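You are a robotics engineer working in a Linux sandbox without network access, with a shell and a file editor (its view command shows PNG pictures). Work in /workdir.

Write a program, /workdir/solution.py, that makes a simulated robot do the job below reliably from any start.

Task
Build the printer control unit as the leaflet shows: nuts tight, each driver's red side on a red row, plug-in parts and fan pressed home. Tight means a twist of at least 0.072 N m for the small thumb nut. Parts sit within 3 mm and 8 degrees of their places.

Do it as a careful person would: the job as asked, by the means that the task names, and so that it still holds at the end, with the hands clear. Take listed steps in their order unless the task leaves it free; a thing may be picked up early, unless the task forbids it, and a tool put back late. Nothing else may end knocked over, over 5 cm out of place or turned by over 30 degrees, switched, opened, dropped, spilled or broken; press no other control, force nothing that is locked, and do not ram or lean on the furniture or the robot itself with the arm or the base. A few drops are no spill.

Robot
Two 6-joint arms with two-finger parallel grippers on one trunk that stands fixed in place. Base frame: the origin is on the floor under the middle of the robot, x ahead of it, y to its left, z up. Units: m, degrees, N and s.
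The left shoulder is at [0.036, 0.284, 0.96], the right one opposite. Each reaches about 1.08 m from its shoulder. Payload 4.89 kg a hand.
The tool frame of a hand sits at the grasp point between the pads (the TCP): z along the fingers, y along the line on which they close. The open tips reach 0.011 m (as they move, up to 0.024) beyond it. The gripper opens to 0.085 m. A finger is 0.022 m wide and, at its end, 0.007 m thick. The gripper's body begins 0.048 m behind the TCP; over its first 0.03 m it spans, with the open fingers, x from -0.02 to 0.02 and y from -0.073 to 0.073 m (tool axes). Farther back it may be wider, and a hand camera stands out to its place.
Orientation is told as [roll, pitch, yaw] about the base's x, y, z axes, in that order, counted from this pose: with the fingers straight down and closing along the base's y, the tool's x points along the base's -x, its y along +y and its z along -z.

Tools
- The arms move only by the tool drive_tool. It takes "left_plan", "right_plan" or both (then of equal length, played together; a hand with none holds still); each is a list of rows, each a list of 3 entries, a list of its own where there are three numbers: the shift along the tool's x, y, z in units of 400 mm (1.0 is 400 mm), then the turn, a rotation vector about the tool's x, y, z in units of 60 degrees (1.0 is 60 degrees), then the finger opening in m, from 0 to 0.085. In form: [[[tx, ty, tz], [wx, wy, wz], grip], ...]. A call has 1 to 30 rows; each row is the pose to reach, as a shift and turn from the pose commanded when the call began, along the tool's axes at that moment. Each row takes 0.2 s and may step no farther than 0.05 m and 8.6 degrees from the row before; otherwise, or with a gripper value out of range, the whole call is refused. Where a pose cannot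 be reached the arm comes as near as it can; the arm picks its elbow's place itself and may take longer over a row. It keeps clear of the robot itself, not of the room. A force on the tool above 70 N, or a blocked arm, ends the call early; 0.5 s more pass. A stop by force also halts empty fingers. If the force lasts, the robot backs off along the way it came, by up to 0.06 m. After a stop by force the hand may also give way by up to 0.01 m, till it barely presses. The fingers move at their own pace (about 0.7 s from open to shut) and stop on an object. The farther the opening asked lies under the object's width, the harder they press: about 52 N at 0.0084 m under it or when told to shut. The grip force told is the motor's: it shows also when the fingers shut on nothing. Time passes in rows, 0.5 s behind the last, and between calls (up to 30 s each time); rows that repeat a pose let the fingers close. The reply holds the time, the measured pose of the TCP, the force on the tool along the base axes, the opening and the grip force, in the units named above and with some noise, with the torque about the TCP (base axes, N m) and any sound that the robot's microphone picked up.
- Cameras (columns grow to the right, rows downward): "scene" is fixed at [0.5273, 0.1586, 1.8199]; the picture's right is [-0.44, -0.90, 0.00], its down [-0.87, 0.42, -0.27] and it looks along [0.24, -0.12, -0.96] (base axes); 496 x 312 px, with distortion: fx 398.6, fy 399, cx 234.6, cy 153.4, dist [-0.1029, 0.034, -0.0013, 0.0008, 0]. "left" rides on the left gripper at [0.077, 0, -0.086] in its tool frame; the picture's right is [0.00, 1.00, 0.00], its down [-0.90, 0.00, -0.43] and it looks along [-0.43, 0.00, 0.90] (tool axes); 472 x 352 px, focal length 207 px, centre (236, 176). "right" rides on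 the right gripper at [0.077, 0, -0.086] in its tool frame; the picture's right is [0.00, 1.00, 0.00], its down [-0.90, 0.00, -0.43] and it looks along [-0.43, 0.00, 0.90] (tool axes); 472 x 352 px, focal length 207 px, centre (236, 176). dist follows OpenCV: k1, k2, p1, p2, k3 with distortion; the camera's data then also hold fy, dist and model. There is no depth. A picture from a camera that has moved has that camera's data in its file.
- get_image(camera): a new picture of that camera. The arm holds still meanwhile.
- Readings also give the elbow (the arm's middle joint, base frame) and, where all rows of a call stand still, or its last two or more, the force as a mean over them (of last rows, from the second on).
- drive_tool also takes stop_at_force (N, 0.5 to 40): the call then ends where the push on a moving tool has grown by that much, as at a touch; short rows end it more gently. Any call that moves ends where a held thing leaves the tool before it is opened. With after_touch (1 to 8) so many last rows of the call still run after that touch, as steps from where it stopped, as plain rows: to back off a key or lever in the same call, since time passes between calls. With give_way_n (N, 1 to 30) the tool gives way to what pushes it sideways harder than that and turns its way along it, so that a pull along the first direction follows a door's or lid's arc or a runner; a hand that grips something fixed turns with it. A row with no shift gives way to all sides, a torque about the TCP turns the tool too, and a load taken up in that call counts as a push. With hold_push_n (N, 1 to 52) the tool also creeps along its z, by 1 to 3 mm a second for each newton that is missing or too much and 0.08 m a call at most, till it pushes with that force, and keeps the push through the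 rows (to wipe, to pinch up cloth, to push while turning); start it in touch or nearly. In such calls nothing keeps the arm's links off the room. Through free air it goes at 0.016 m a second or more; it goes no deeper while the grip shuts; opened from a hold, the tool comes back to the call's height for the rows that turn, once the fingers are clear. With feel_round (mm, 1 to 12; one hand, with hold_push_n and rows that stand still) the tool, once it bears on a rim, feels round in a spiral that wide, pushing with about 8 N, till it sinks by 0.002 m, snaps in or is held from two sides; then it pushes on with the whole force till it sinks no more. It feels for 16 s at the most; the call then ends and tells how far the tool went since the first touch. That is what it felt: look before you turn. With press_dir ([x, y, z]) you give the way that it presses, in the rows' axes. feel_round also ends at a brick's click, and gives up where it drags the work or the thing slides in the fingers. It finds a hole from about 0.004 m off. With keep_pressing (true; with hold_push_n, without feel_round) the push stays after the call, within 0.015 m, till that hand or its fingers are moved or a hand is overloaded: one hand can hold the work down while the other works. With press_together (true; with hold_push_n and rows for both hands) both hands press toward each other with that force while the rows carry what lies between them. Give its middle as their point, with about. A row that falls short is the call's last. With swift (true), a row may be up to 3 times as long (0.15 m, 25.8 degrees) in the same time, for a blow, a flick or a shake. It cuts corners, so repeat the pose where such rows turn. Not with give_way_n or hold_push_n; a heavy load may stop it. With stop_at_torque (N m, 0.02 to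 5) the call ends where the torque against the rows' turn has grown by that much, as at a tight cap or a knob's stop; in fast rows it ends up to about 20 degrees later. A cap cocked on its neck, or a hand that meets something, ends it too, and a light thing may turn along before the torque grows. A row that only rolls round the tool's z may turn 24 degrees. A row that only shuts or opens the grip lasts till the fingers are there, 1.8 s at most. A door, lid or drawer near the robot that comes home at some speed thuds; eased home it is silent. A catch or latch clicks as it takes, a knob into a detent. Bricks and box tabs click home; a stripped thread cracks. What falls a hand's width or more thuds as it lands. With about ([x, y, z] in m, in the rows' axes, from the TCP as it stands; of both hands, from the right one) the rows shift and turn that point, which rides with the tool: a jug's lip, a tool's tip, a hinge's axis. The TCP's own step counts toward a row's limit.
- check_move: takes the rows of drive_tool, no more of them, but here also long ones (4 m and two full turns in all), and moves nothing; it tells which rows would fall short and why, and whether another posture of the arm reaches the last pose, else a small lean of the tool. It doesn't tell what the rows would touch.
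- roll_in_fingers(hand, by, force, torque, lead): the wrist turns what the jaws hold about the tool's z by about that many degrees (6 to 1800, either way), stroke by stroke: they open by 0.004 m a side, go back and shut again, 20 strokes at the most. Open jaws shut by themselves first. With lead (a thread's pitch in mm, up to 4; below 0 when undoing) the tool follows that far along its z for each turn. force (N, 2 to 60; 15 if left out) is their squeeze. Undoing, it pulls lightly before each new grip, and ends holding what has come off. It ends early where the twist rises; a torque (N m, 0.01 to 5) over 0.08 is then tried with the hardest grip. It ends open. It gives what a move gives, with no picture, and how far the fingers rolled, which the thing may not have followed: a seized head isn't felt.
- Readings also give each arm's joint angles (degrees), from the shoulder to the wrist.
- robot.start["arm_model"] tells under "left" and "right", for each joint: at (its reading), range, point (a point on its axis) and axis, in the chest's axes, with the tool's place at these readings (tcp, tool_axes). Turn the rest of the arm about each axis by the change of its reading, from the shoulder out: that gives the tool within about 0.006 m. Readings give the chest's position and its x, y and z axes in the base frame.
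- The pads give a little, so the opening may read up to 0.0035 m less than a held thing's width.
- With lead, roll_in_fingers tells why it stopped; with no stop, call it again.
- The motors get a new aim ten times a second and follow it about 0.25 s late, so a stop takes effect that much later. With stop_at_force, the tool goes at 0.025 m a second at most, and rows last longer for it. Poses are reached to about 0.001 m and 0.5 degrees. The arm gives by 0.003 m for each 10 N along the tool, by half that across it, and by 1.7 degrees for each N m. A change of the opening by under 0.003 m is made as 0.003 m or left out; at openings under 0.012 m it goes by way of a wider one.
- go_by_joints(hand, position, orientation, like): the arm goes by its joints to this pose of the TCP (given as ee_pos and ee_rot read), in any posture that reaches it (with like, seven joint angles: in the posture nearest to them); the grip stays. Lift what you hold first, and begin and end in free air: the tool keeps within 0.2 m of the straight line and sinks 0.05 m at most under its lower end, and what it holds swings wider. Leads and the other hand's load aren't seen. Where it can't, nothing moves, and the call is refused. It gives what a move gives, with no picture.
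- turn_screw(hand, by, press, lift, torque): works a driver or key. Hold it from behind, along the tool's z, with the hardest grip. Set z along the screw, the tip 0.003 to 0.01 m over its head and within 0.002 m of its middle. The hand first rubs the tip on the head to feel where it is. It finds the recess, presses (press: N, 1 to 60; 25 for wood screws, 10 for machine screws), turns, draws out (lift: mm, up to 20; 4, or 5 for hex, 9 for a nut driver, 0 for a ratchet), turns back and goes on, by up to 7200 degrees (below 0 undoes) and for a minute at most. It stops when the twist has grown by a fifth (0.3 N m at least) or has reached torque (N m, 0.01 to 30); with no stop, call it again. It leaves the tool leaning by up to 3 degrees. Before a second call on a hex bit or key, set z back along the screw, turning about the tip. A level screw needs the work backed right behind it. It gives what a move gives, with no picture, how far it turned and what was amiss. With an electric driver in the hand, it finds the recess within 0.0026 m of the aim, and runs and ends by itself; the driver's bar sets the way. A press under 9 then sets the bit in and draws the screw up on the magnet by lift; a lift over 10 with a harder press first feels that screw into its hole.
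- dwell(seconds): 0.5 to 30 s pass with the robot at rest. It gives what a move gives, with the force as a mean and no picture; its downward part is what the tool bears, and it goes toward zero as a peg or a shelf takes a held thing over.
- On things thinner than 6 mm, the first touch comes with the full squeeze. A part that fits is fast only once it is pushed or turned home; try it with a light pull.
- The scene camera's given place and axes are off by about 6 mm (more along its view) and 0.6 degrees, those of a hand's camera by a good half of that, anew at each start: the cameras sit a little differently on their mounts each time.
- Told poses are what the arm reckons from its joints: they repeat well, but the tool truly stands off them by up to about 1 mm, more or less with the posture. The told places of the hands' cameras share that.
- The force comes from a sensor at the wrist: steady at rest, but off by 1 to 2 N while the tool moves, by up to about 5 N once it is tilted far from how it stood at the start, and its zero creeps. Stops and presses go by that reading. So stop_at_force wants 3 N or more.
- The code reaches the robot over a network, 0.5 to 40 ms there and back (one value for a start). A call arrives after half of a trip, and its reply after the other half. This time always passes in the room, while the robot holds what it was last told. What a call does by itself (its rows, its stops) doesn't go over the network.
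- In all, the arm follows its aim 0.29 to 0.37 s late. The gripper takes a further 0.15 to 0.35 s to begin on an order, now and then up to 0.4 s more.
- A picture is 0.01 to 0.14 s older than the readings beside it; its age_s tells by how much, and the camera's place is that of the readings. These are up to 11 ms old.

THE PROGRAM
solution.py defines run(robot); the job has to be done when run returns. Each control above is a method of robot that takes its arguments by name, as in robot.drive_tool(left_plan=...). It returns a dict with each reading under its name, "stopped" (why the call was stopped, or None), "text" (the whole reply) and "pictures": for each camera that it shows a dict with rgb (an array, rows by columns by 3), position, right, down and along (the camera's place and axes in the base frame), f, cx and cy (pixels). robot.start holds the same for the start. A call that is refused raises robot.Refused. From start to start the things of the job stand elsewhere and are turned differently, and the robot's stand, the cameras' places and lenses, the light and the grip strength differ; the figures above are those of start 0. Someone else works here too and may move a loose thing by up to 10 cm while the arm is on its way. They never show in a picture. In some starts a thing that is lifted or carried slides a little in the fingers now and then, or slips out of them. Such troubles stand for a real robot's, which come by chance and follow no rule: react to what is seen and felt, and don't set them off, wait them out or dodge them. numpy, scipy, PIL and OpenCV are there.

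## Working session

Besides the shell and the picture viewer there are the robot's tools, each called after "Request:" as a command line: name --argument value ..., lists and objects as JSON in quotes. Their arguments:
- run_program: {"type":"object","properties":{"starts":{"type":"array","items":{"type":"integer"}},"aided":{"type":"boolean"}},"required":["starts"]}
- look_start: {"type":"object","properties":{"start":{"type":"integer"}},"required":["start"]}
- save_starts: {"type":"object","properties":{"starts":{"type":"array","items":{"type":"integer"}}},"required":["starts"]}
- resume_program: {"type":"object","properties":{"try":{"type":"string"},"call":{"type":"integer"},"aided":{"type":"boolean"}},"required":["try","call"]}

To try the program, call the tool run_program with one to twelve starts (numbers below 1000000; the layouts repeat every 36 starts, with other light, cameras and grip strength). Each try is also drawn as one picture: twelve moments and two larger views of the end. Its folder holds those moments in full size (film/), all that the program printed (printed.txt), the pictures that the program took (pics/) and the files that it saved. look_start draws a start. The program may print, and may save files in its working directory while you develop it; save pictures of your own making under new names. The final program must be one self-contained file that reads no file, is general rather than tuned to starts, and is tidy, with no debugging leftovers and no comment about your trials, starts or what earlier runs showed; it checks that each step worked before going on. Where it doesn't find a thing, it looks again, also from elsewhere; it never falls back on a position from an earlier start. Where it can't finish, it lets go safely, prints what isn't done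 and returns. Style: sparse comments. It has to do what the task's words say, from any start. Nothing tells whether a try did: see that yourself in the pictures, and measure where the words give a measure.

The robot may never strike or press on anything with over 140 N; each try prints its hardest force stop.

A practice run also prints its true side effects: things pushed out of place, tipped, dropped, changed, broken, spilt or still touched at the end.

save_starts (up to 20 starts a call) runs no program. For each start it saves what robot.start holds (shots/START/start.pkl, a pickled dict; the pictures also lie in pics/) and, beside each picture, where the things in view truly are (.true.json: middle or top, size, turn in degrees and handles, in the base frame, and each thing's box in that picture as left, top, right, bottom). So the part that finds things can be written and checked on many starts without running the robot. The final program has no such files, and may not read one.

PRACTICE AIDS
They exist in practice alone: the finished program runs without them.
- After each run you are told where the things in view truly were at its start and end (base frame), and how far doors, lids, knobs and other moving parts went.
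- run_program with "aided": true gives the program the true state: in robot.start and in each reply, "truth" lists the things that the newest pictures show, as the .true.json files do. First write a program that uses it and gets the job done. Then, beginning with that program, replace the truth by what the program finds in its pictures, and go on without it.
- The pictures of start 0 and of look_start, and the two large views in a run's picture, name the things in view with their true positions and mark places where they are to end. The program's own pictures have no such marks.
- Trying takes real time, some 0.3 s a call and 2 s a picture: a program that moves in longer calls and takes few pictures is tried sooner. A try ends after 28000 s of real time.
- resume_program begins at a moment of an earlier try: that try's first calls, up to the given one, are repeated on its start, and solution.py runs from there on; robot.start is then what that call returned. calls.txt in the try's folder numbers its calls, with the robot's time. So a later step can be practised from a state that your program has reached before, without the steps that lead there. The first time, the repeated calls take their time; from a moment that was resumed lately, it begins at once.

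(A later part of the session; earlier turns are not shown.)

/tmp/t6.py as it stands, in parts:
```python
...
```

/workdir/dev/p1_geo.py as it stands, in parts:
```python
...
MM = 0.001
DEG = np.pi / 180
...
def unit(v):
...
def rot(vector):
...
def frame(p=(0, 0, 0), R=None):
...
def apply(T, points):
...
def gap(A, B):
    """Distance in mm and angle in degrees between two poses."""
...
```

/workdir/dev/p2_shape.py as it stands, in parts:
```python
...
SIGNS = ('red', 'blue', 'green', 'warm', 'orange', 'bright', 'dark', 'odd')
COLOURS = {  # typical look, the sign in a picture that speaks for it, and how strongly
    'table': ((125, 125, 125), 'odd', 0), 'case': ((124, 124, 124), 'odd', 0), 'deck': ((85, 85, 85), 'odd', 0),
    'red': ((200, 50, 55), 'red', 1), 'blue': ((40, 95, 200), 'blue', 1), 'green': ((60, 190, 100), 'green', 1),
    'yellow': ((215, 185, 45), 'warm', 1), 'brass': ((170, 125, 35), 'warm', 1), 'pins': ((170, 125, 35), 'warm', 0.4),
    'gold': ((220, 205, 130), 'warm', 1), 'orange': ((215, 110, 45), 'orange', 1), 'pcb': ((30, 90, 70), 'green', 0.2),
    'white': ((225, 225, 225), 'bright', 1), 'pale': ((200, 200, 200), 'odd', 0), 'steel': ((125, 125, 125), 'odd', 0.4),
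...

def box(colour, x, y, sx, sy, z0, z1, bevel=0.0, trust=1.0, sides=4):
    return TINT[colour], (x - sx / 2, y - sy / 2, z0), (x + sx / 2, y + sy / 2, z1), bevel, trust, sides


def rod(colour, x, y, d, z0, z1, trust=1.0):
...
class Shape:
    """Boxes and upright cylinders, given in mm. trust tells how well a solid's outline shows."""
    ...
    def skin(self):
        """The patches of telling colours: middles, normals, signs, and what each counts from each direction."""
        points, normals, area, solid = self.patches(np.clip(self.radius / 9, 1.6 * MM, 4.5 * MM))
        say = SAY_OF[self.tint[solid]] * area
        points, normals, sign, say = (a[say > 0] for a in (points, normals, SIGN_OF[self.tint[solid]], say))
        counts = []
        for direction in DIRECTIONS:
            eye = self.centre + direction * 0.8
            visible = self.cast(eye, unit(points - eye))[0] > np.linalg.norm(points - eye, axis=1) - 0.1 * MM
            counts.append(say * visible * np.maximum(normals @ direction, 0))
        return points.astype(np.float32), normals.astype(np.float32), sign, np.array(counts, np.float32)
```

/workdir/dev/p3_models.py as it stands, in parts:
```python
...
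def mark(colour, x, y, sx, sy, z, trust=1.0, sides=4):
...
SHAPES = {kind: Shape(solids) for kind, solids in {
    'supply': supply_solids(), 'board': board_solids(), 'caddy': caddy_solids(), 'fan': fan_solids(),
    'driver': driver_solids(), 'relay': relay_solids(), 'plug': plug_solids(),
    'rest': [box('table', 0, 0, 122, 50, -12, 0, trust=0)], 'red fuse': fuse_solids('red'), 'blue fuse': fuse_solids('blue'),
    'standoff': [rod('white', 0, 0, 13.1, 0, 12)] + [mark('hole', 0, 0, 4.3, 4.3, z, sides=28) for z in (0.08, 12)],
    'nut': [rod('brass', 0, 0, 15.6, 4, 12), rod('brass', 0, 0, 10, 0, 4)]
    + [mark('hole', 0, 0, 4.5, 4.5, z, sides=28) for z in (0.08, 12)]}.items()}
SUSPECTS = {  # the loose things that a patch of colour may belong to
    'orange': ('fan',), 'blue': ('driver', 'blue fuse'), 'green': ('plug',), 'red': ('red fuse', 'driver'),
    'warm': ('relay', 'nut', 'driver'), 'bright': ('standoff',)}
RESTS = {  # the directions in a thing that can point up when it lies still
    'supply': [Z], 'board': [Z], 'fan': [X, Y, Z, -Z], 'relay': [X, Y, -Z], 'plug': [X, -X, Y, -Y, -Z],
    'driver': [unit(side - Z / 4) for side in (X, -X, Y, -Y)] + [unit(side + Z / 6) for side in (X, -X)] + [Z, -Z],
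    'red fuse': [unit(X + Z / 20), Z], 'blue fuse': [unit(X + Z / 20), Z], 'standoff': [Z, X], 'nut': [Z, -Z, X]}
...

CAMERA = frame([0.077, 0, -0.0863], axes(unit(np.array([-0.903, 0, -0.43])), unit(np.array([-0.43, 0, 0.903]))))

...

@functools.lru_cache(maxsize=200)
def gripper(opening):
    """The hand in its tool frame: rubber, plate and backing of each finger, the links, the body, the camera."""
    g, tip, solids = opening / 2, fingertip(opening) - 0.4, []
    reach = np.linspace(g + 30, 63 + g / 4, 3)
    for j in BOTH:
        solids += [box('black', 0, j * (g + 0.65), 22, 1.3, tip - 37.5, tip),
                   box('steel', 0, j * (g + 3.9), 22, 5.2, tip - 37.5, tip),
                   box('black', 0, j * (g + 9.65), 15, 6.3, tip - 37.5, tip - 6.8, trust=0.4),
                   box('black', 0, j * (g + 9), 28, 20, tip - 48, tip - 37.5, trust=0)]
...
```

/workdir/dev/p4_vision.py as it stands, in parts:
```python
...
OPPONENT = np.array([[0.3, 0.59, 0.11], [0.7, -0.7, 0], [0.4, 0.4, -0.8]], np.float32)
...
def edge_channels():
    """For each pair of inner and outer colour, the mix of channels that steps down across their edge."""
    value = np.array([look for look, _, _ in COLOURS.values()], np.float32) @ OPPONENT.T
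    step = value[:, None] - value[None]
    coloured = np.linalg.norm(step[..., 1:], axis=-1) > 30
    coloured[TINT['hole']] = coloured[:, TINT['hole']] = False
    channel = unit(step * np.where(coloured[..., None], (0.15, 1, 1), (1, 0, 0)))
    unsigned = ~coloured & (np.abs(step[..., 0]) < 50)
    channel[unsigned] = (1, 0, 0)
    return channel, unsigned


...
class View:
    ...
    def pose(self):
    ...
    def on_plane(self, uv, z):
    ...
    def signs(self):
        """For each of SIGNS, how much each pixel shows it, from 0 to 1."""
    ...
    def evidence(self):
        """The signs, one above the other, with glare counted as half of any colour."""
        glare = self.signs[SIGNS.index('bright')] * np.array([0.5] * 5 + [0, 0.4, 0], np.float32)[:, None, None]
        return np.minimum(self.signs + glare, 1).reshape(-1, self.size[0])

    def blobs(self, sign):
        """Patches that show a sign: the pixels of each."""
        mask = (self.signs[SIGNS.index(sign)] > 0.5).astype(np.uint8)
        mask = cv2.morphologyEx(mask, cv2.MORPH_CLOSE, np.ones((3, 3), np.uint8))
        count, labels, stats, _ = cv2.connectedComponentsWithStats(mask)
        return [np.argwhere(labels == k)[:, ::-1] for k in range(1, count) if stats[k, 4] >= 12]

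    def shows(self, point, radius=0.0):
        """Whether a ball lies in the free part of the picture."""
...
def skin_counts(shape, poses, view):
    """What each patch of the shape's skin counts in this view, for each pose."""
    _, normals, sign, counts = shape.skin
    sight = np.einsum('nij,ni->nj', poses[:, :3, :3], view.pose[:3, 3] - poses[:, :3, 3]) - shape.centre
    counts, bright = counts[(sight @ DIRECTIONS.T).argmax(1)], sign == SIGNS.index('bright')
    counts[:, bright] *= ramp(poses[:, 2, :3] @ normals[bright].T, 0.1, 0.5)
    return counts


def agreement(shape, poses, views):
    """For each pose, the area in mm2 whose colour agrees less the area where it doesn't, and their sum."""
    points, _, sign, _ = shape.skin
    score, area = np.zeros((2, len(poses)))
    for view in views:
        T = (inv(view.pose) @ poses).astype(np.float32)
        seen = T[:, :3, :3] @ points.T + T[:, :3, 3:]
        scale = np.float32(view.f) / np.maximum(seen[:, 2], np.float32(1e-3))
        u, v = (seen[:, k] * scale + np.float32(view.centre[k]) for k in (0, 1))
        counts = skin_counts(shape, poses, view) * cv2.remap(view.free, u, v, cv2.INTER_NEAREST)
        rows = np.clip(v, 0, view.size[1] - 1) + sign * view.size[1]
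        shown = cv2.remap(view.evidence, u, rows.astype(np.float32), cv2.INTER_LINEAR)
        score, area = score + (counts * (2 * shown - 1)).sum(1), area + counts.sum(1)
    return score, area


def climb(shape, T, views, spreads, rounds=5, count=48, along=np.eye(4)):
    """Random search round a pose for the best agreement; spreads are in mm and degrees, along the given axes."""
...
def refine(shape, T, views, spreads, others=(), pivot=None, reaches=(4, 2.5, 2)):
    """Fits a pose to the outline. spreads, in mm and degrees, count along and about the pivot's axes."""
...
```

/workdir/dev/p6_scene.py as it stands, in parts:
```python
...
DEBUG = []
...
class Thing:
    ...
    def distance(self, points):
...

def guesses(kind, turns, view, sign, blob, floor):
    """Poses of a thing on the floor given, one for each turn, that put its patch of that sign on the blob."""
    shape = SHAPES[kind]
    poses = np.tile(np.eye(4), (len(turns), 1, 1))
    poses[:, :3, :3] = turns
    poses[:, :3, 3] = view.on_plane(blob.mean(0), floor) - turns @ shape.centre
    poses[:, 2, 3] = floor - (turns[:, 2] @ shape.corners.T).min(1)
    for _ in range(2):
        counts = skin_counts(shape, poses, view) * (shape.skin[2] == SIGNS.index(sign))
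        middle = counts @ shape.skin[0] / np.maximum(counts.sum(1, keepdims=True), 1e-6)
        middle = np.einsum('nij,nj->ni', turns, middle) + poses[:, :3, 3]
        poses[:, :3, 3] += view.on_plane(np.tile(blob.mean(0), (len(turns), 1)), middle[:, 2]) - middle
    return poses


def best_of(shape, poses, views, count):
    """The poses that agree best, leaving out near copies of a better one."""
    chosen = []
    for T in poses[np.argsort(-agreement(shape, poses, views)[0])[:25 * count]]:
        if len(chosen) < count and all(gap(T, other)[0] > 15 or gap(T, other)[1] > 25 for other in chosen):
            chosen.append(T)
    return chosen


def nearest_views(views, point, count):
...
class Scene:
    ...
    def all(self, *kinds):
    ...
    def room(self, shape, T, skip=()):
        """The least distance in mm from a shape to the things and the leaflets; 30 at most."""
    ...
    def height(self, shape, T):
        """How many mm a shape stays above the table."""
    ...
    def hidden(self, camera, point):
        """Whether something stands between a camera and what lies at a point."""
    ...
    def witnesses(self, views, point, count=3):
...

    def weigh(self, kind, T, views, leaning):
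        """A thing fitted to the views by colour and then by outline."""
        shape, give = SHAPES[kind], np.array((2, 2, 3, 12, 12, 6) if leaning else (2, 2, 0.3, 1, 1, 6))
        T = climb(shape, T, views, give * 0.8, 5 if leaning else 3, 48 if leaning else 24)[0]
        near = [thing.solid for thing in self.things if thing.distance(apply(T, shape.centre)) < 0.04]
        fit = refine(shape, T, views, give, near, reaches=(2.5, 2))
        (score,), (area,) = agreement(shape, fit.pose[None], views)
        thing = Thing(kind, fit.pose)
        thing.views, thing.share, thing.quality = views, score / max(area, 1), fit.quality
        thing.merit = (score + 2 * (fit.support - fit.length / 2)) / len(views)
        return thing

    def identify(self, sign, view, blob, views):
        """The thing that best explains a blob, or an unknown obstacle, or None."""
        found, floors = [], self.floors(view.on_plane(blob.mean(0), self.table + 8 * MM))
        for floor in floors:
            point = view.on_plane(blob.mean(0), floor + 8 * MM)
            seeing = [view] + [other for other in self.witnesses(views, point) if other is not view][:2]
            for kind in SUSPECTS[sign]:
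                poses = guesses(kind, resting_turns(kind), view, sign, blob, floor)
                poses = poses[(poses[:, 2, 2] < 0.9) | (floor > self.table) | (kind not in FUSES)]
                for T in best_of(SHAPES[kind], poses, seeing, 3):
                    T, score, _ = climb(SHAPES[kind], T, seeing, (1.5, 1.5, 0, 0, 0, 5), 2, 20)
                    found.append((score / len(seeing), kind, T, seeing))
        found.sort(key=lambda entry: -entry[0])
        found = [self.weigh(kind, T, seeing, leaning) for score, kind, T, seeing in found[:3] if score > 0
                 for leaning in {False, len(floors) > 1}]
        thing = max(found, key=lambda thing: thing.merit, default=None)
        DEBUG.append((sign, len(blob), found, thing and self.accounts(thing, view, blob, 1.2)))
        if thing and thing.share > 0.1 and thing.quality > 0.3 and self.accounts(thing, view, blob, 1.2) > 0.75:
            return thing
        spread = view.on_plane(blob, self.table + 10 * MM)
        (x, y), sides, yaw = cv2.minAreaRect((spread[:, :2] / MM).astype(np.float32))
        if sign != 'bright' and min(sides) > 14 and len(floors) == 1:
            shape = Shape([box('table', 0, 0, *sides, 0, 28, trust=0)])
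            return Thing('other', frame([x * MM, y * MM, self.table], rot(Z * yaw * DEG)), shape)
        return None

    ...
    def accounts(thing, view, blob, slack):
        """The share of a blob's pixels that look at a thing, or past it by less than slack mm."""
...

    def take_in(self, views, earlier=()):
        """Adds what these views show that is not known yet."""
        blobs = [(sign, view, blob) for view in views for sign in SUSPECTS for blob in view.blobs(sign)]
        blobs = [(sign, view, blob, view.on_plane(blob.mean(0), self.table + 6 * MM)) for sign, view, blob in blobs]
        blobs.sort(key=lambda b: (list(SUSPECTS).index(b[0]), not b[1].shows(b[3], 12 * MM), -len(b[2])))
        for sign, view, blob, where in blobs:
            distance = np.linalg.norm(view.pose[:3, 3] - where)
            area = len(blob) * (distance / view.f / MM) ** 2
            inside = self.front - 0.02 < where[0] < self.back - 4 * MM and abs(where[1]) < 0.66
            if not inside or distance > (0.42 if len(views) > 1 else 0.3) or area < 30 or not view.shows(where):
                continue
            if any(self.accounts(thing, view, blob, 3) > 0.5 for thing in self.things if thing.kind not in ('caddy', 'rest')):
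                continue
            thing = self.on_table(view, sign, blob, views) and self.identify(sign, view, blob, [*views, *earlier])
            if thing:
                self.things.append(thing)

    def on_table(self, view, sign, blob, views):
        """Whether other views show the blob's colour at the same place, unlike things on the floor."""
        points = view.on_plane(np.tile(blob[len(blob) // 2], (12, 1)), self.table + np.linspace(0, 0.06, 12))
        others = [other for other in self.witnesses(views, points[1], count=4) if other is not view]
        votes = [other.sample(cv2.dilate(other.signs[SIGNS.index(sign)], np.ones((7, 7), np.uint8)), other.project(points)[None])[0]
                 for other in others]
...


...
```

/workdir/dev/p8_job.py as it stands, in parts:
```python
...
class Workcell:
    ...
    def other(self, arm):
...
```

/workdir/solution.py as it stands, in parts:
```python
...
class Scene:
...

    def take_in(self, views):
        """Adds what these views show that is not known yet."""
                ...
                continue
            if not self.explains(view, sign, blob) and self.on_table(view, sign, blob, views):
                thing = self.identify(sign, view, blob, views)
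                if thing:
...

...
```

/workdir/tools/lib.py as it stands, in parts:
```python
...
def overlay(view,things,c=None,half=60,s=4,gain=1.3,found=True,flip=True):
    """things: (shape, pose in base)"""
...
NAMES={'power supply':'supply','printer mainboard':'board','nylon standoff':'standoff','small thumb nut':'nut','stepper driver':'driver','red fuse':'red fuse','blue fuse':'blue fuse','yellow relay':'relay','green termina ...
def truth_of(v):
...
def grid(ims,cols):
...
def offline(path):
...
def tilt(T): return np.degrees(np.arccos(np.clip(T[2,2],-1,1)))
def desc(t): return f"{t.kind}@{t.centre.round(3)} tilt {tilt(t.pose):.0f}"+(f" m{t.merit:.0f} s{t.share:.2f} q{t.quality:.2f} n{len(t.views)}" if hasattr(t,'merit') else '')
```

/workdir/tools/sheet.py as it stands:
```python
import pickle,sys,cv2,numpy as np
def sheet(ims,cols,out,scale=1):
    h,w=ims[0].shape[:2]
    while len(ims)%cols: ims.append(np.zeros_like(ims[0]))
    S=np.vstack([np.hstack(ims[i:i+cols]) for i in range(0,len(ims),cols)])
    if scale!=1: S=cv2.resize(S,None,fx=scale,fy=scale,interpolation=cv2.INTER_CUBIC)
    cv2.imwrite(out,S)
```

View /workdir/v/a.png

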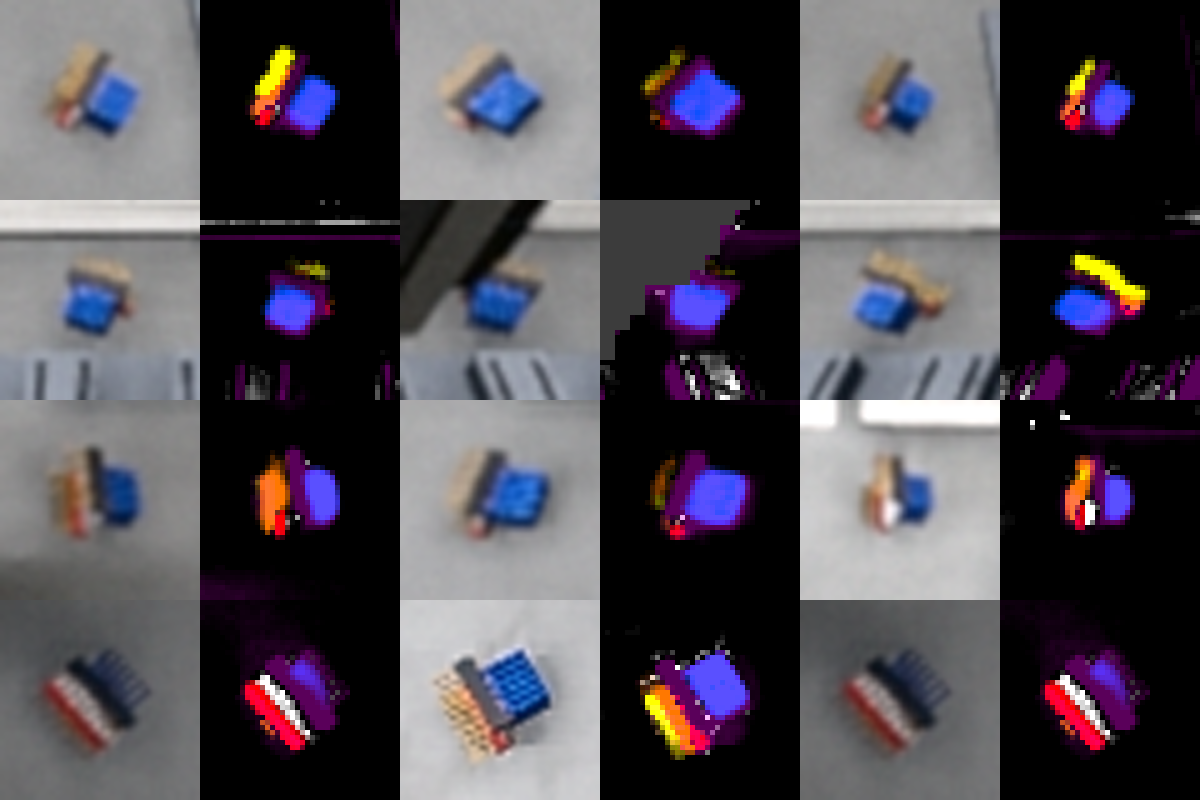

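```bash
cd /workdir && python3 - <<'E'
p='/workdir/dev/p2_shape.py'; s=open(p).read()
a=s.index('COLOURS = {'); b=s.index('def box(')
s=s[:a]+'''COLOURS = {  # typical look, the sign in a picture that speaks for it, how much that counts, and the level it must reach
    'table': ((125, 125, 125), 'odd', 0, 0), 'case': ((124, 124, 124), 'odd', 0, 0), 'deck': ((85, 85, 85), 'odd', 0, 0),
    'red': ((200, 50, 55), 'red', 1, 0.4), 'blue': ((40, 95, 200), 'blue', 1, 0.4),
    'green': ((60, 190, 100), 'green', 1, 0.5), 'yellow': ((215, 185, 45), 'warm', 1, 0.5),
    'brass': ((170, 125, 35), 'warm', 1, 0.5), 'pins': ((170, 125, 35), 'warm', 0.6, 0.15),
    'gold': ((220, 205, 130), 'warm', 1, 0.5), 'orange': ((215, 110, 45), 'orange', 1, 0.5),
    'pcb': ((30, 90, 70), 'green', 0.2, 0.4), 'white': ((225, 225, 225), 'bright', 1, 0.45),
    'pale': ((200, 200, 200), 'odd', 0, 0), 'steel': ((125, 125, 125), 'odd', 0.4, 0.4),
    'black': ((40, 40, 40), 'dark', 0.5, 0.25), 'hole': ((15, 15, 15), 'dark', 0.6, 0.3)}
TINT = {name: i for i, name in enumerate(COLOURS)}
LOOK_OF, SAY_OF, BAR_OF = (np.array([colour[k] for colour in COLOURS.values()], np.float32) for k in (0, 2, 3))
SIGN_OF = np.array([SIGNS.index(colour[1]) for colour in COLOURS.values()])


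'''+s[b:]
s=s.replace("middles, normals, signs, and what each counts","middles, normals, colours, and what each counts")
s=s.replace("points, normals, sign, say = (a[say > 0] for a in (points, normals, SIGN_OF[self.tint[solid]], say))","points, normals, tint, say = (a[say > 0] for a in (points, normals, self.tint[solid], say))")
s=s.replace("normals.astype(np.float32), sign, np.array(counts","normals.astype(np.float32), tint, np.array(counts")
open(p,'w').write(s)
p='/workdir/dev/p4_vision.py'; s=open(p).read()
s=s.replace("value = np.array([look for look, _, _ in COLOURS.values()], np.float32) @ OPPONENT.T","value = LOOK_OF @ OPPONENT.T")
s=s.replace("_, normals, sign, counts = shape.skin","_, normals, tint, counts = shape.skin").replace("sign == SIGNS.index('bright')\n","tint == TINT['white']\n")
s=s.replace("points, _, sign, _ = shape.skin","points, _, tint, _ = shape.skin").replace("+ sign * view.size[1]","+ SIGN_OF[tint] * view.size[1]")
s=s.replace("(counts * (2 * shown - 1)).sum(1)","2 * (counts * (shown - BAR_OF[tint])).sum(1)")
s=s.replace('''        """The signs, one above the other, with glare counted as half of any colour."""
        glare = self.signs[SIGNS.index('bright')] * np.array([0.5] * 5 + [0, 0.4, 0], np.float32)[:, None, None]
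        return np.minimum(self.signs + glare, 1).reshape(-1, self.size[0])
''','''        """The signs, one above the other. Glare counts a little for any colour, and orange for its neighbours."""
        share = np.eye(len(SIGNS), dtype=np.float32)
        share[:5, SIGNS.index('bright')] = 0.35
        share[[SIGNS.index('red'), SIGNS.index('warm')], SIGNS.index('orange')] = 0.45
        return np.minimum(np.tensordot(share, self.signs, 1), 1).reshape(-1, self.size[0])
''')
open(p,'w').write(s)
p='/workdir/dev/p6_scene.py'; s=open(p).read()
s=s.replace("(shape.skin[2] == SIGNS.index(sign))","(SIGN_OF[shape.skin[2]] == SIGNS.index(sign))")
s=s.replace("for thing in self.things if thing.kind not in ('caddy', 'rest')):","for thing in self.things if thing.kind not in ('caddy', 'rest')):")
open(p,'w').write(s)
E
cat > /tmp/t11.py <<'E'
exec(open('/workdir/tools/lib.py').read())
ims=[]
for s in map(int,sys.argv[1:]):
    w,views,truth=offline(f'/workdir/runs/009_start{s}/log.pkl'); sc=w.scene
    big=sc.all('supply','board','caddy','rest'); prev=None
    for v in views[12:]:
        p=v.meta['tag']; sc.things=list(big); DEBUG.clear()
        earlier=[prev] if prev is not None and np.allclose(prev.meta['tag'],p) else []; prev=v
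        sc.take_in([v],earlier)
        near=[t for t in sc.things if np.linalg.norm(t.centre-p)<0.025 and t not in big]
        tr=[u for u in truth_of(v) if np.linalg.norm(np.array(u['centre'])-p)<0.02]
        ok=len(near)==len(tr)==1 and near[0].kind==NAMES.get(tr[0]['name']) and np.linalg.norm(near[0].centre-tr[0]['centre'])<0.0022 and abs(tilt(near[0].pose)-tr[0]['tilt'])<8
        if ok: print(end='%s:%.2f/%.2f '%(near[0].kind[:3],near[0].share,near[0].quality))
        elif (near or tr) and not (tr and tr[0]['name']=='printer mainboard'):
            print('\n',s,'BAD',[desc(t) for t in near],[(u['name'],u['centre'],u['tilt']) for u in tr])
            if not near: print('     ',[(sg,n,acc,desc(max(f,key=lambda t:t.merit))) for sg,n,f,acc in DEBUG if f and np.linalg.norm(f[0].centre-p)<0.02])
        extra=[t for t in sc.things if t not in big and t.kind!='other' and not any(np.linalg.norm(t.centre-u['centre'])<0.008 and NAMES.get(u['name'])==t.kind for u in truth)]
        if extra: print('\n   EXTRA',[desc(t) for t in extra])
    print()
E
(python3 /tmp/t6.py 0 1 2 3 4 5 6 7 8 9 10 11 > /tmp/o1 2>&1 & python3 /tmp/t11.py 0 2 4 5 > /tmp/o2 2>&1; wait; grep -v 'relay@\[0.7.* 0.[56]' /tmp/o1; cat /tmp/o2)
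```

```text
0 t 7.5 {'relay': 2, 'other': 3}
1 t 7.8 {'relay': 2, 'other': 4}
2 t 11.8 {'relay': 2, 'other': 3}
3 t 7.6 {'relay': 2, 'other': 3}
   extra relay@[0.707 0.171 0.737] tilt 90 m391 s0.87 q0.75 n3
4 t 9.4 {'relay': 3, 'standoff': 5, 'other': 3}
   miss relay [0.912, 0.112, 0.742] 9.0
   extra relay@[0.904 0.107 0.742] tilt 92 m321 s0.79 q0.60 n3
   extra standoff@[0.893 0.082 0.74 ] tilt 91 m20 s0.18 q0.36 n3
5 t 5.1 {'other': 2}
6 t 6.5 {'relay': 2, 'other': 4}
   extra relay@[0.989 0.144 0.738] tilt 90 m357 s0.76 q0.55 n3
7 t 6.6 {'other': 2}
8 t 6.1 {'relay': 3, 'other': 3}
9 t 6.0 {'other': 2}
   miss red fuse [0.863, 0.285, 0.737] 7.0
10 t 6.3 {'other': 2}
11 t 5.7 {'relay': 2, 'other': 3}

 0 BAD ['plug@[0.812 0.458 0.736] tilt 91 m312 s0.82 q0.70 n1'] []

   EXTRA ['plug@[0.812 0.458 0.736] tilt 91 m312 s0.82 q0.70 n1']
sta:0.97/0.76 
   EXTRA ['driver@[0.779 0.223 0.741] tilt 179 m42 s0.83 q0.36 n1', 'plug@[0.813 0.455 0.738] tilt 91 m161 s0.81 q0.58 n1']
dri:0.81/0.69 
   EXTRA ['blue fuse@[0.812 0.54  0.732] tilt 88 m202 s1.08 q0.33 n1', 'plug@[0.812 0.458 0.736] tilt 91 m321 s0.80 q0.60 n1', 'standoff@[0.835 0.228 0.736] tilt 92 m32 s0.38 q0.38 n1']

 0 BAD ['relay@[0.77  0.274 0.737] tilt 91 m382 s0.82 q0.76 n1'] []

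   EXTRA ['plug@[0.811 0.458 0.736] tilt 89 m300 s0.82 q0.67 n1']
blu:0.97/0.78 dri:0.72/0.46 
   EXTRA ['red fuse@[0.86  0.161 0.729] tilt 82 m324 s1.14 q0.97 n1']
red:0.99/0.87 red:0.92/0.69 dri:0.91/0.66 
   EXTRA ['driver@[0.779 0.227 0.741] tilt 180 m29 s0.86 q0.49 n1', 'standoff@[0.671 0.071 0.736] tilt 1 m166 s0.95 q0.95 n1']
sta:0.72/0.63 
 0 BAD ['fan@[0.686 0.005 0.752] tilt 90 m2833 s0.83 q0.76 n1'] []

   EXTRA ['fan@[0.686 0.005 0.752] tilt 90 m2833 s0.83 q0.76 n1']
sta:0.77/0.49 
   EXTRA ['fan@[0.687 0.006 0.752] tilt 90 m2011 s0.65 q0.78 n1', 'relay@[ 0.833 -0.181  0.743] tilt 180 m85 s0.61 q0.47 n1']
nut:0.76/0.67 dri:0.73/0.62 
 0 BAD ['plug@[ 0.778 -0.152  0.736] tilt 91 m338 s0.87 q0.71 n1'] []
nut:0.80/0.79 nut:0.80/0.80 
   EXTRA ['relay@[ 0.754 -0.533  0.743] tilt 178 m216 s0.79 q0.42 n1']
nut:0.80/0.77 
dri:0.67/0.67 
   EXTRA ['driver@[0.875 0.201 0.754] tilt 112 m39 s0.73 q0.85 n1', 'red fuse@[0.927 0.22  0.732] tilt 93 m132 s0.73 q0.49 n1']
dri:1.11/0.74 
   EXTRA ['plug@[0.729 0.269 0.736] tilt 91 m379 s0.91 q0.82 n1']
rel:0.96/0.80 
   EXTRA ['blue fuse@[0.67  0.187 0.733] tilt 87 m159 s1.02 q0.63 n1', 'plug@[0.729 0.27  0.736] tilt 92 m391 s0.92 q0.81 n1']

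   EXTRA ['plug@[0.73  0.269 0.741] tilt 179 m162 s0.86 q0.40 n1']

   EXTRA ['plug@[0.728 0.27  0.737] tilt 89 m407 s0.99 q0.88 n1']
sta:0.95/0.82 
   EXTRA ['driver@[0.803 0.321 0.751] tilt 124 m62 s0.99 q0.88 n1', 'plug@[0.728 0.27  0.736] tilt 90 m326 s0.83 q0.81 n1']

   EXTRA ['standoff@[0.835 0.29  0.738] tilt 9 m34 s0.24 q0.60 n1']

   EXTRA ['plug@[0.728 0.271 0.736] tilt 90 m344 s0.94 q0.80 n1']

 2 BAD ['plug@[0.729 0.27  0.737] tilt 89 m315 s0.77 q0.82 n1'] []

   EXTRA ['blue fuse@[0.746 0.386 0.732] tilt 86 m151 s0.62 q0.54 n1', 'plug@[0.729 0.27  0.737] tilt 89 m315 s0.77 q0.82 n1']
sta:0.97/0.67 
   EXTRA ['plug@[0.728 0.27  0.736] tilt 89 m324 s0.79 q0.70 n1']

 2 BAD ['red fuse@[0.928 0.231 0.729] tilt 77 m258 s0.97 q0.64 n1'] [('red fuse', [0.923, 0.23, 0.732], 87)]
dri:0.86/0.75 
   EXTRA ['plug@[0.729 0.27  0.736] tilt 90 m291 s0.70 q0.78 n1']
blu:1.01/0.75 
   EXTRA ['plug@[0.728 0.27  0.737] tilt 90 m262 s0.66 q0.75 n1']
nut:0.65/0.76 
   EXTRA ['driver@[0.843 0.213 0.74 ] tilt 157 m28 s0.11 q0.54 n1']

 2 BAD ['standoff@[0.947 0.131 0.737] tilt 96 m69 s0.56 q0.47 n1'] [('nylon standoff', [0.947, 0.13, 0.736], 0)]
sta:0.93/0.72 
   EXTRA ['driver@[0.832 0.254 0.749] tilt 155 m0 s0.19 q0.32 n1', 'plug@[0.728 0.269 0.736] tilt 90 m271 s0.74 q0.78 n1']
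dri:1.10/0.71 
   EXTRA ['fan@[ 0.725 -0.107  0.752] tilt 90 m2266 s0.67 q0.83 n1']

 2 BAD ['fan@[ 0.725 -0.107  0.752] tilt 90 m1728 s0.53 q0.77 n1'] []

   EXTRA ['fan@[ 0.725 -0.107  0.752] tilt 90 m1728 s0.53 q0.77 n1']
nut:0.80/0.80 nut:0.74/0.80 nut:0.65/0.76 
   EXTRA ['relay@[ 0.701 -0.471  0.744] tilt 179 m136 s0.69 q0.42 n1']


 4 BAD ['relay@[0.724 0.567 0.738] tilt 90 m353 s0.79 q0.40 n1'] []

   EXTRA ['blue fuse@[0.802 0.446 0.732] tilt 88 m172 s0.99 q0.36 n1', 'relay@[0.724 0.567 0.738] tilt 90 m353 s0.79 q0.40 n1']

 4 BAD ['relay@[0.724 0.507 0.737] tilt 88 m351 s0.78 q0.41 n1'] []

   EXTRA ['relay@[0.725 0.57  0.737] tilt 89 m345 s0.79 q0.30 n1', 'relay@[0.724 0.507 0.737] tilt 88 m351 s0.78 q0.41 n1']
dri:0.89/0.76 
   EXTRA ['blue fuse@[0.808 0.442 0.732] tilt 86 m200 s1.07 q0.33 n1']
sta:0.90/0.80 
 4 BAD ['red fuse@[0.935 0.183 0.731] tilt 73 m235 s1.01 q0.76 n1'] [('red fuse', [0.925, 0.183, 0.732], 87)]

   EXTRA ['red fuse@[0.935 0.183 0.731] tilt 73 m235 s1.01 q0.76 n1', 'relay@[0.919 0.108 0.737] tilt 90 m405 s0.78 q0.75 n1', 'standoff@[0.974 0.282 0.737] tilt 90 m15 s0.78 q0.35 n1']
red:0.91/0.61 
 4 BAD ['plug@[0.688 0.181 0.736] tilt 90 m370 s0.83 q0.92 n1'] []
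dri:0.79/0.76 
 4 BAD ['relay@[0.912 0.11  0.737] tilt 90 m462 s0.98 q0.80 n1'] [('yellow relay', [0.912, 0.112, 0.742], 90)]
rel:0.80/0.79 blu:0.92/0.75 
 4 BAD ['standoff@[0.679 0.006 0.736] tilt 90 m84 s0.64 q0.48 n1'] [('nylon standoff', [0.679, 0.005, 0.736], 0)]
dri:0.96/0.74 sta:0.98/0.65 nut:0.83/0.84 dri:0.85/0.74 
 4 BAD [] [('nylon standoff', [0.952, -0.153, 0.736], 0)]
      []
nut:0.75/0.82 
 4 BAD ['plug@[ 0.874 -0.292  0.736] tilt 89 m258 s0.62 q0.65 n1'] []

   EXTRA ['plug@[ 0.874 -0.292  0.736] tilt 89 m258 s0.62 q0.65 n1']
nut:0.70/0.82 nut:0.76/0.73 
   EXTRA ['plug@[ 0.874 -0.292  0.736] tilt 90 m294 s0.70 q0.78 n1']

   EXTRA ['plug@[ 0.874 -0.293  0.736] tilt 89 m131 s0.41 q0.33 n1']

 4 BAD ['fan@[ 0.724 -0.485  0.752] tilt 90 m2645 s0.93 q0.88 n1'] []

   EXTRA ['fan@[ 0.724 -0.485  0.752] tilt 90 m2645 s0.93 q0.88 n1']

dri:0.56/0.61 dri:0.48/0.54 
   EXTRA ['blue fuse@[0.915 0.591 0.731] tilt 87 m153 s0.99 q0.32 n1', 'driver@[1.025 0.321 0.739] tilt 104 m59 s0.63 q0.57 n1']

 5 BAD ['relay@[0.809 0.403 0.737] tilt 91 m415 s0.88 q0.81 n1'] []

   EXTRA ['blue fuse@[0.904 0.605 0.732] tilt 87 m82 s0.90 q0.37 n1', 'plug@[0.798 0.245 0.737] tilt 89 m214 s0.60 q0.46 n1']

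 5 BAD ['blue fuse@[0.83  0.339 0.732] tilt 88 m260 s0.96 q0.60 n1'] [('blue fuse', [0.831, 0.345, 0.732], 87)]

   EXTRA ['plug@[0.799 0.246 0.735] tilt 89 m252 s0.65 q0.68 n1']
dri:0.36/0.49 
 5 BAD [] [('stepper driver', [1.035, 0.313, 0.737], 104)]
      [('blue', 180, np.float64(1.0), 'driver@[1.019 0.317 0.737] tilt 83 m81 s0.37 q0.17 n1')]

 5 BAD ['plug@[0.799 0.246 0.735] tilt 89 m346 s0.85 q0.73 n1'] []

   EXTRA ['plug@[0.799 0.246 0.735] tilt 89 m346 s0.85 q0.73 n1']
sta:0.94/0.70 
   EXTRA ['plug@[0.799 0.247 0.735] tilt 90 m331 s0.97 q0.73 n1']

 5 BAD ['red fuse@[0.879 0.14  0.731] tilt 87 m301 s1.03 q0.64 n1'] [('red fuse', [0.873, 0.134, 0.732], 87)]

   EXTRA ['plug@[0.799 0.248 0.735] tilt 91 m315 s0.85 q0.70 n1', 'plug@[ 0.885 -0.015  0.736] tilt 91 m328 s0.84 q0.63 n1', 'red fuse@[0.879 0.14  0.731] tilt 87 m301 s1.03 q0.64 n1']
sta:0.93/0.69 
   EXTRA ['plug@[ 0.885 -0.015  0.736] tilt 90 m338 s0.83 q0.65 n1']
dri:0.92/0.65 
   EXTRA ['plug@[0.799 0.247 0.735] tilt 91 m264 s0.80 q0.62 n1']
dri:0.90/0.66 
   EXTRA ['plug@[0.799 0.247 0.735] tilt 91 m257 s0.82 q0.62 n1']
dri:0.77/0.63 
   EXTRA ['plug@[ 0.885 -0.015  0.735] tilt 91 m303 s0.79 q0.57 n1']
sta:0.89/0.48 
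   EXTRA ['plug@[ 0.889 -0.016  0.736] tilt 90 m157 s0.66 q0.40 n1']

 5 BAD ['plug@[ 0.885 -0.015  0.736] tilt 90 m265 s0.68 q0.51 n1'] []

   EXTRA ['plug@[ 0.885 -0.015  0.736] tilt 90 m265 s0.68 q0.51 n1']

 5 BAD ['nut@[ 0.84  -0.061  0.737] tilt 90 m163 s0.79 q0.46 n1'] [('small thumb nut', [0.839, -0.06, 0.736], 0)]

   EXTRA ['plug@[ 0.885 -0.015  0.736] tilt 90 m204 s0.52 q0.56 n1']

 5 BAD ['nut@[ 0.89  -0.085  0.737] tilt 90 m160 s0.79 q0.44 n1'] [('small thumb nut', [0.89, -0.084, 0.736], 0)]

   EXTRA ['fan@[ 0.879 -0.214  0.752] tilt 90 m2051 s0.76 q0.73 n1', 'plug@[ 0.885 -0.014  0.736] tilt 90 m239 s0.62 q0.58 n1']
sta:0.84/0.69 
 5 BAD ['fan@[ 0.879 -0.214  0.751] tilt 90 m2597 s0.93 q0.74 n1'] []

   EXTRA ['fan@[ 0.879 -0.214  0.751] tilt 90 m2597 s0.93 q0.74 n1']
nut:0.83/0.77 
   EXTRA ['fan@[ 0.879 -0.214  0.752] tilt 90 m3134 s0.94 q0.64 n1']
nut:0.88/0.79 
   EXTRA ['fan@[ 0.879 -0.214  0.752] tilt 90 m3390 s0.94 q0.73 n1']
```

```bash
cd /workdir && python3 - <<'E'
p='/workdir/dev/p3_models.py'; s=open(p).read()
s=s.replace("""    'nut': [rod(""","""    'large nut': [rod('brass', 0, 0, 24, 4, 14), rod('brass', 0, 0, 14, 0, 4), mark('hole', 0, 0, 6.5, 6.5, 14, sides=28)],
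    'nut': [rod(""")
s=s.replace("'warm': ('relay', 'nut', 'driver')","'warm': ('relay', 'nut', 'large nut', 'driver')")
a=s.index('RESTS = {'); b=s.index('CAMERA = ')
s=s[:a]+'''RESTS = {  # the directions in a thing that can point up when it lies still, the likeliest first
    'supply': [Z], 'board': [Z], 'fan': [X, Y, Z, -Z], 'relay': [Y, X, -Z], 'plug': [X, -X, Y, -Y, -Z],
    'driver': [unit(side - Z / 4) for side in (X, -X, Y, -Y)] + [unit(side + Z / 6) for side in (X, -X)] + [Z, -Z],
    'red fuse': [unit(X + Z / 20), Z], 'blue fuse': [unit(X + Z / 20), Z],
    'standoff': [Z, X], 'nut': [Z, -Z, X], 'large nut': [Z]}
ROUND, FUSES, FIXTURES = ('standoff', 'nut', 'large nut'), ('red fuse', 'blue fuse'), ('supply', 'caddy', 'rest', 'other')

'''+s[b:]
open(p,'w').write(s)

p='/workdir/dev/p6_scene.py'; s=open(p).read()
a=s.index('@functools.lru_cache\ndef resting_turns'); b=s.index('def guesses(')
s=s[:a]+'''@functools.lru_cache
def resting_turns(kind, rest=0):
    up, step = RESTS[kind][rest], 3 if SHAPES[kind].radius > 0.08 else 10
    lying = Rotation.align_vectors([Z], [up])[0].as_matrix()
    yaws = [0] if kind in ROUND and abs(up[2]) == 1 else range(0, 360, step)
    return np.array([rot(Z * yaw * DEG) @ lying for yaw in yaws])


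'''+s[b:]
s=s.replace("gap(T, other)[0] > 15 or gap(T, other)[1] > 25","gap(T, other)[0] > 15 or gap(T, other)[1] > 60")
a=s.index('    def weigh('); b=s.index('        spread = view.on_plane(blob, self.table + 10')
s=s[:a]+'''    def weigh(self, kind, T, views, leaning):
        """A thing fitted to the views by colour and then by outline, with a merit for how well it fits and rests."""
        shape, give = SHAPES[kind], np.array((2, 2, 3, 12, 12, 6) if leaning else (2, 2, 0.3, 1, 1, 6))
        T = climb(shape, T, views, give * 0.8, 5 if leaning else 3, 48 if leaning else 24)[0]
        near = [thing.solid for thing in self.things if thing.distance(apply(T, shape.centre)) < 0.04]
        fit = refine(shape, T, views, give, near, reaches=(2.5, 2))
        (score,), (area,) = agreement(shape, fit.pose[None], views)
        thing = Thing(kind, fit.pose)
        thing.views, thing.share, thing.quality = views, score / max(area, 1), fit.quality
        afloat = abs(min(self.room(shape, fit.pose), self.height(shape, fit.pose))) * (fit.pose[2, 2] < 0.95 or kind in ROUND)
        usual = abs(fit.pose[2, :3] @ RESTS[kind][0]) > 0.9 and fit.pose[2, 2] > -0.5
        thing.merit = (score + 3 * fit.support - 1.2 * fit.length) / len(views) + 25 * usual - 20 * max(afloat - 1, 0)
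        return thing

    def identify(self, sign, view, blob, views, tries=3):
        """The thing that best explains a blob, or an unknown obstacle, or None."""
        found, floors = [], self.floors(view.on_plane(blob.mean(0), self.table + 8 * MM))
        for floor, kind in itertools.product(floors, SUSPECTS[sign]):
            point = view.on_plane(blob.mean(0), floor + 8 * MM)
            seeing = [view] + [other for other in self.witnesses(views, point) if other is not view][:2]
            for rest, up in enumerate(RESTS[kind]):
                if up[2] < 1 or kind not in FUSES or floor > self.table:
                    poses = guesses(kind, resting_turns(kind, rest), view, sign, blob, floor)
                    for T in best_of(SHAPES[kind], poses, seeing, 1 if rest else tries - 1):
                        T, score, _ = climb(SHAPES[kind], T, seeing, (1.5, 1.5, 0, 0, 0, 5), 2, 20)
                        found.append((score / len(seeing) * (1 if rest else 1.3), kind, T, seeing))
        found.sort(key=lambda entry: -entry[0])
        found = [self.weigh(kind, T, seeing, leaning) for score, kind, T, seeing in found[:tries] if score > 0
                 for leaning in {False, len(floors) > 1}]
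        thing = max(found, key=lambda thing: thing.merit, default=None)
        DEBUG.append((sign, len(blob), found, thing and self.accounts(thing, view, blob, 1.2)))
        if thing and thing.merit > 35 and thing.quality > 0.3 and self.accounts(thing, view, blob, 1.2) > 0.75:
            return thing
'''+s[b:]
s=s.replace("def take_in(self, views, earlier=()):","def take_in(self, views):").replace("self.identify(sign, view, blob, [*views, *earlier])","self.identify(sign, view, blob, views)")
s=s.replace("or area < 30 or not view.shows(where):","or area < 30 or not view.shows(where, 12 * MM * (len(views) == 1)):")
s=s.replace('''    def on_table(''','''    def review(self, view, target=None):
        """Forgets the loose things that have gone, measures the target anew, and adds what has turned up."""
        for thing in [thing for thing in self.things if thing.kind not in FIXTURES + ('board',) and not thing.placed]:
            near = np.linalg.norm(thing.centre - view.pose[:3, 3]) < 0.25
            if thing is target or near and view.shows(thing.centre, 10 * MM) and not self.hidden(view.pose, thing.centre):
                blobs = [(sign, blob) for sign in SUSPECTS if thing.kind in SUSPECTS[sign] for blob in view.blobs(sign)
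                         if self.accounts(thing, view, blob, 4) > 0.4]
                if not blobs or thing is target:
                    self.things.remove(thing)
                if blobs and thing is target:
                    sign, blob = max(blobs, key=lambda entry: len(entry[1]) * (thing.kind != 'driver' or entry[0] == 'blue'))
                    unmoved = agreement(thing.shape, thing.pose[None], [view])[0][0] > 0
                    better = self.identify(sign, view, blob, thing.views * int(unmoved), 6)
                    if better:
                        vars(thing).update(vars(better), failures=thing.failures)
                        self.things.append(thing)
        self.take_in([view])

    def on_table(''')
open(p,'w').write(s)
p='/workdir/dev/p4_vision.py'; s=open(p).read()
s=s.replace('''    def blobs(self, sign):
        """Patches that show a sign: the pixels of each."""
''','''    @functools.lru_cache(maxsize=100)
    def blobs(self, sign):
        """Patches that show a sign: the pixels of each."""
''')
open(p,'w').write(s)
E
cat > /tmp/t11.py <<'E'
exec(open('/workdir/tools/lib.py').read())
ims=[]
for s in map(int,sys.argv[2:]):
    w,views,truth=offline(f'/workdir/runs/009_start{s}/log.pkl'); sc=w.scene; t0=time.time()
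    cnt=lambda:{k:len(sc.all(k)) for k in list(SHAPES)+['other'] if len(sc.all(k))!={'nut':4,'standoff':4,'driver':4,'plug':2}.get(k,1)}
    print(s,cnt())
    for v in views[12:]:
        p=v.meta['tag']; DEBUG.clear()
        near=lambda:[t for t in sc.things if np.linalg.norm(t.centre-p)<0.02 and t.kind not in FIXTURES+('board',)]
        t=(near()+[None])[0]
        if t and sys.argv[1]=='1': t.views=[]
        sc.review(v,t); n=near()
        tr=[u for u in truth_of(v) if np.linalg.norm(np.array(u['centre'])-p)<0.02 and u['name']!='printer mainboard']
        ok=len(n)==len(tr)==1 and n[0].kind==NAMES.get(tr[0]['name']) and np.linalg.norm(n[0].centre-tr[0]['centre'])<0.0022 and abs(tilt(n[0].pose)-tr[0]['tilt'])<8
        if tr and not ok: print('  BAD',[desc(t) for t in n],[(u['name'],u['centre'],u['tilt']) for u in tr])
        if n and not tr: ims.append(overlay(v,[n[0].solid],half=32 if n[0].kind!='fan' else 96,s=3 if n[0].kind!='fan' else 1,gain=1,found=False))
    print('  end',cnt(),'%.1f s/view'%((time.time()-t0)/(len(views)-12)),'least q',[desc(t) for t in sorted([t for t in sc.things if hasattr(t,'merit')],key=lambda t:t.quality)[:2]])
grid(ims,8)
E
(python3 /tmp/t11.py 1 0 2 4 5 > /tmp/o1 2>&1 & python3 /tmp/t11.py 3 0 2 4 5 > /tmp/o2 2>&1; wait; cat /tmp/o1; echo; cat /tmp/o2)
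```

```text
0 {'relay': 2, 'large nut': 0, 'other': 3}
  BAD ['red fuse@[0.858 0.164 0.739] tilt 87 m325 s0.95 q0.79 n1'] [('red fuse', [0.859, 0.165, 0.737], 87)]
  end {'relay': 2, 'large nut': 0, 'other': 3} 0.2 s/view least q ['relay@[0.726 0.611 0.737] tilt 90 m412 s0.80 q0.42 n1', 'driver@[0.945 0.192 0.737] tilt 104 m175 s0.72 q0.46 n1']
2 {'other': 3}
  end {'plug': 1, 'other': 3} 0.3 s/view least q ['large nut@[0.72  0.609 0.737] tilt 1 m273 s0.45 q0.58 n1', 'driver@[0.841 0.391 0.738] tilt 104 m319 s0.68 q0.61 n1']
4 {'large nut': 2, 'other': 3}
  BAD ['relay@[0.918 0.11  0.737] tilt 90 m462 s0.85 q0.79 n1'] [('yellow relay', [0.912, 0.112, 0.742], 90)]
  BAD [] [('nylon standoff', [0.952, -0.153, 0.736], 0)]
  end {'relay': 2, 'large nut': 0, 'other': 5} 0.2 s/view least q ['relay@[0.724 0.567 0.738] tilt 90 m371 s0.79 q0.40 n1', 'other@[0.72  0.51  0.744] tilt 0 m374 s0.69 q0.51 n0']
5 {'large nut': 0, 'other': 2}
  BAD ['blue fuse@[0.83  0.339 0.732] tilt 88 m312 s0.96 q0.60 n1'] [('blue fuse', [0.831, 0.345, 0.732], 87)]
  BAD [] [('stepper driver', [1.035, 0.313, 0.737], 104)]
  end {'driver': 3, 'large nut': 0, 'other': 3} 0.2 s/view least q ['standoff@[0.835 0.053 0.736] tilt 1 m128 s0.89 q0.48 n1', 'plug@[ 0.885 -0.015  0.735] tilt 89 m310 s0.67 q0.54 n1']

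0 {'relay': 2, 'large nut': 0, 'other': 3}
  BAD ['red fuse@[0.858 0.164 0.739] tilt 86 m306 s0.90 q0.69 n3'] [('red fuse', [0.859, 0.165, 0.737], 87)]
  end {'relay': 2, 'large nut': 0, 'other': 3} 0.3 s/view least q ['relay@[0.726 0.611 0.737] tilt 90 m412 s0.80 q0.42 n1', 'standoff@[0.674 0.057 0.736] tilt 1 m163 s0.91 q0.55 n1']
2 {'other': 3}
  end {'plug': 1, 'other': 3} 0.3 s/view least q ['large nut@[0.72  0.609 0.737] tilt 1 m273 s0.45 q0.58 n1', 'driver@[0.841 0.391 0.738] tilt 104 m267 s0.61 q0.58 n3']
4 {'large nut': 2, 'other': 3}
  BAD ['relay@[0.912 0.114 0.744] tilt 92 m366 s0.66 q0.70 n3'] [('yellow relay', [0.912, 0.112, 0.742], 90)]
  BAD [] [('nylon standoff', [0.952, -0.153, 0.736], 0)]
  end {'relay': 2, 'other': 4} 0.3 s/view least q ['relay@[0.724 0.514 0.737] tilt 90 m344 s0.70 q0.40 n3', 'large nut@[0.72  0.571 0.736] tilt 1 m364 s0.67 q0.42 n2']
5 {'large nut': 0, 'other': 2}
  end {'large nut': 0, 'other': 3} 0.2 s/view least q ['driver@[1.036 0.313 0.737] tilt 109 m153 s0.37 q0.41 n3', 'standoff@[0.835 0.053 0.736] tilt 0 m143 s0.87 q0.52 n3']
```

```bash
cd /workdir && cat > /tmp/t12.py <<'E'
exec(open('/workdir/tools/lib.py').read())
w,views,truth=offline('/workdir/runs/009_start4/log.pkl'); sc=w.scene
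p=np.array([0.724,0.51,0.737]); vs=nearest_views(views,p,4); res=[]
for d in (20,21,22,23,24,26):
  for h,b in ((12,4),(14,4),(14,6),(16,4),(16,6),(18,6),(12,1),(10,1)):
    sh=Shape([rod('brass',0,0,d,b,h),rod('brass',0,0,d*0.6,0,b),mark('hole',0,0,6.5,6.5,h,sides=28)])
    T=climb(sh,frame([0.723,0.51,sc.table]),vs,(2,2,0,0,0,0))[0]; f=refine(sh,T,vs,(2,2,0.1,.1,.1,.1)); res.append((round(f.quality,2),d,h,b))
print(sorted(res)[::-1][:5])
E
python3 /tmp/t12.py
```

```text
[(np.float64(0.78), 23, 12, 4), (np.float64(0.76), 22, 14, 4), (np.float64(0.72), 22, 12, 4), (np.float64(0.69), 22, 12, 1), (np.float64(0.69), 21, 14, 4)]
```

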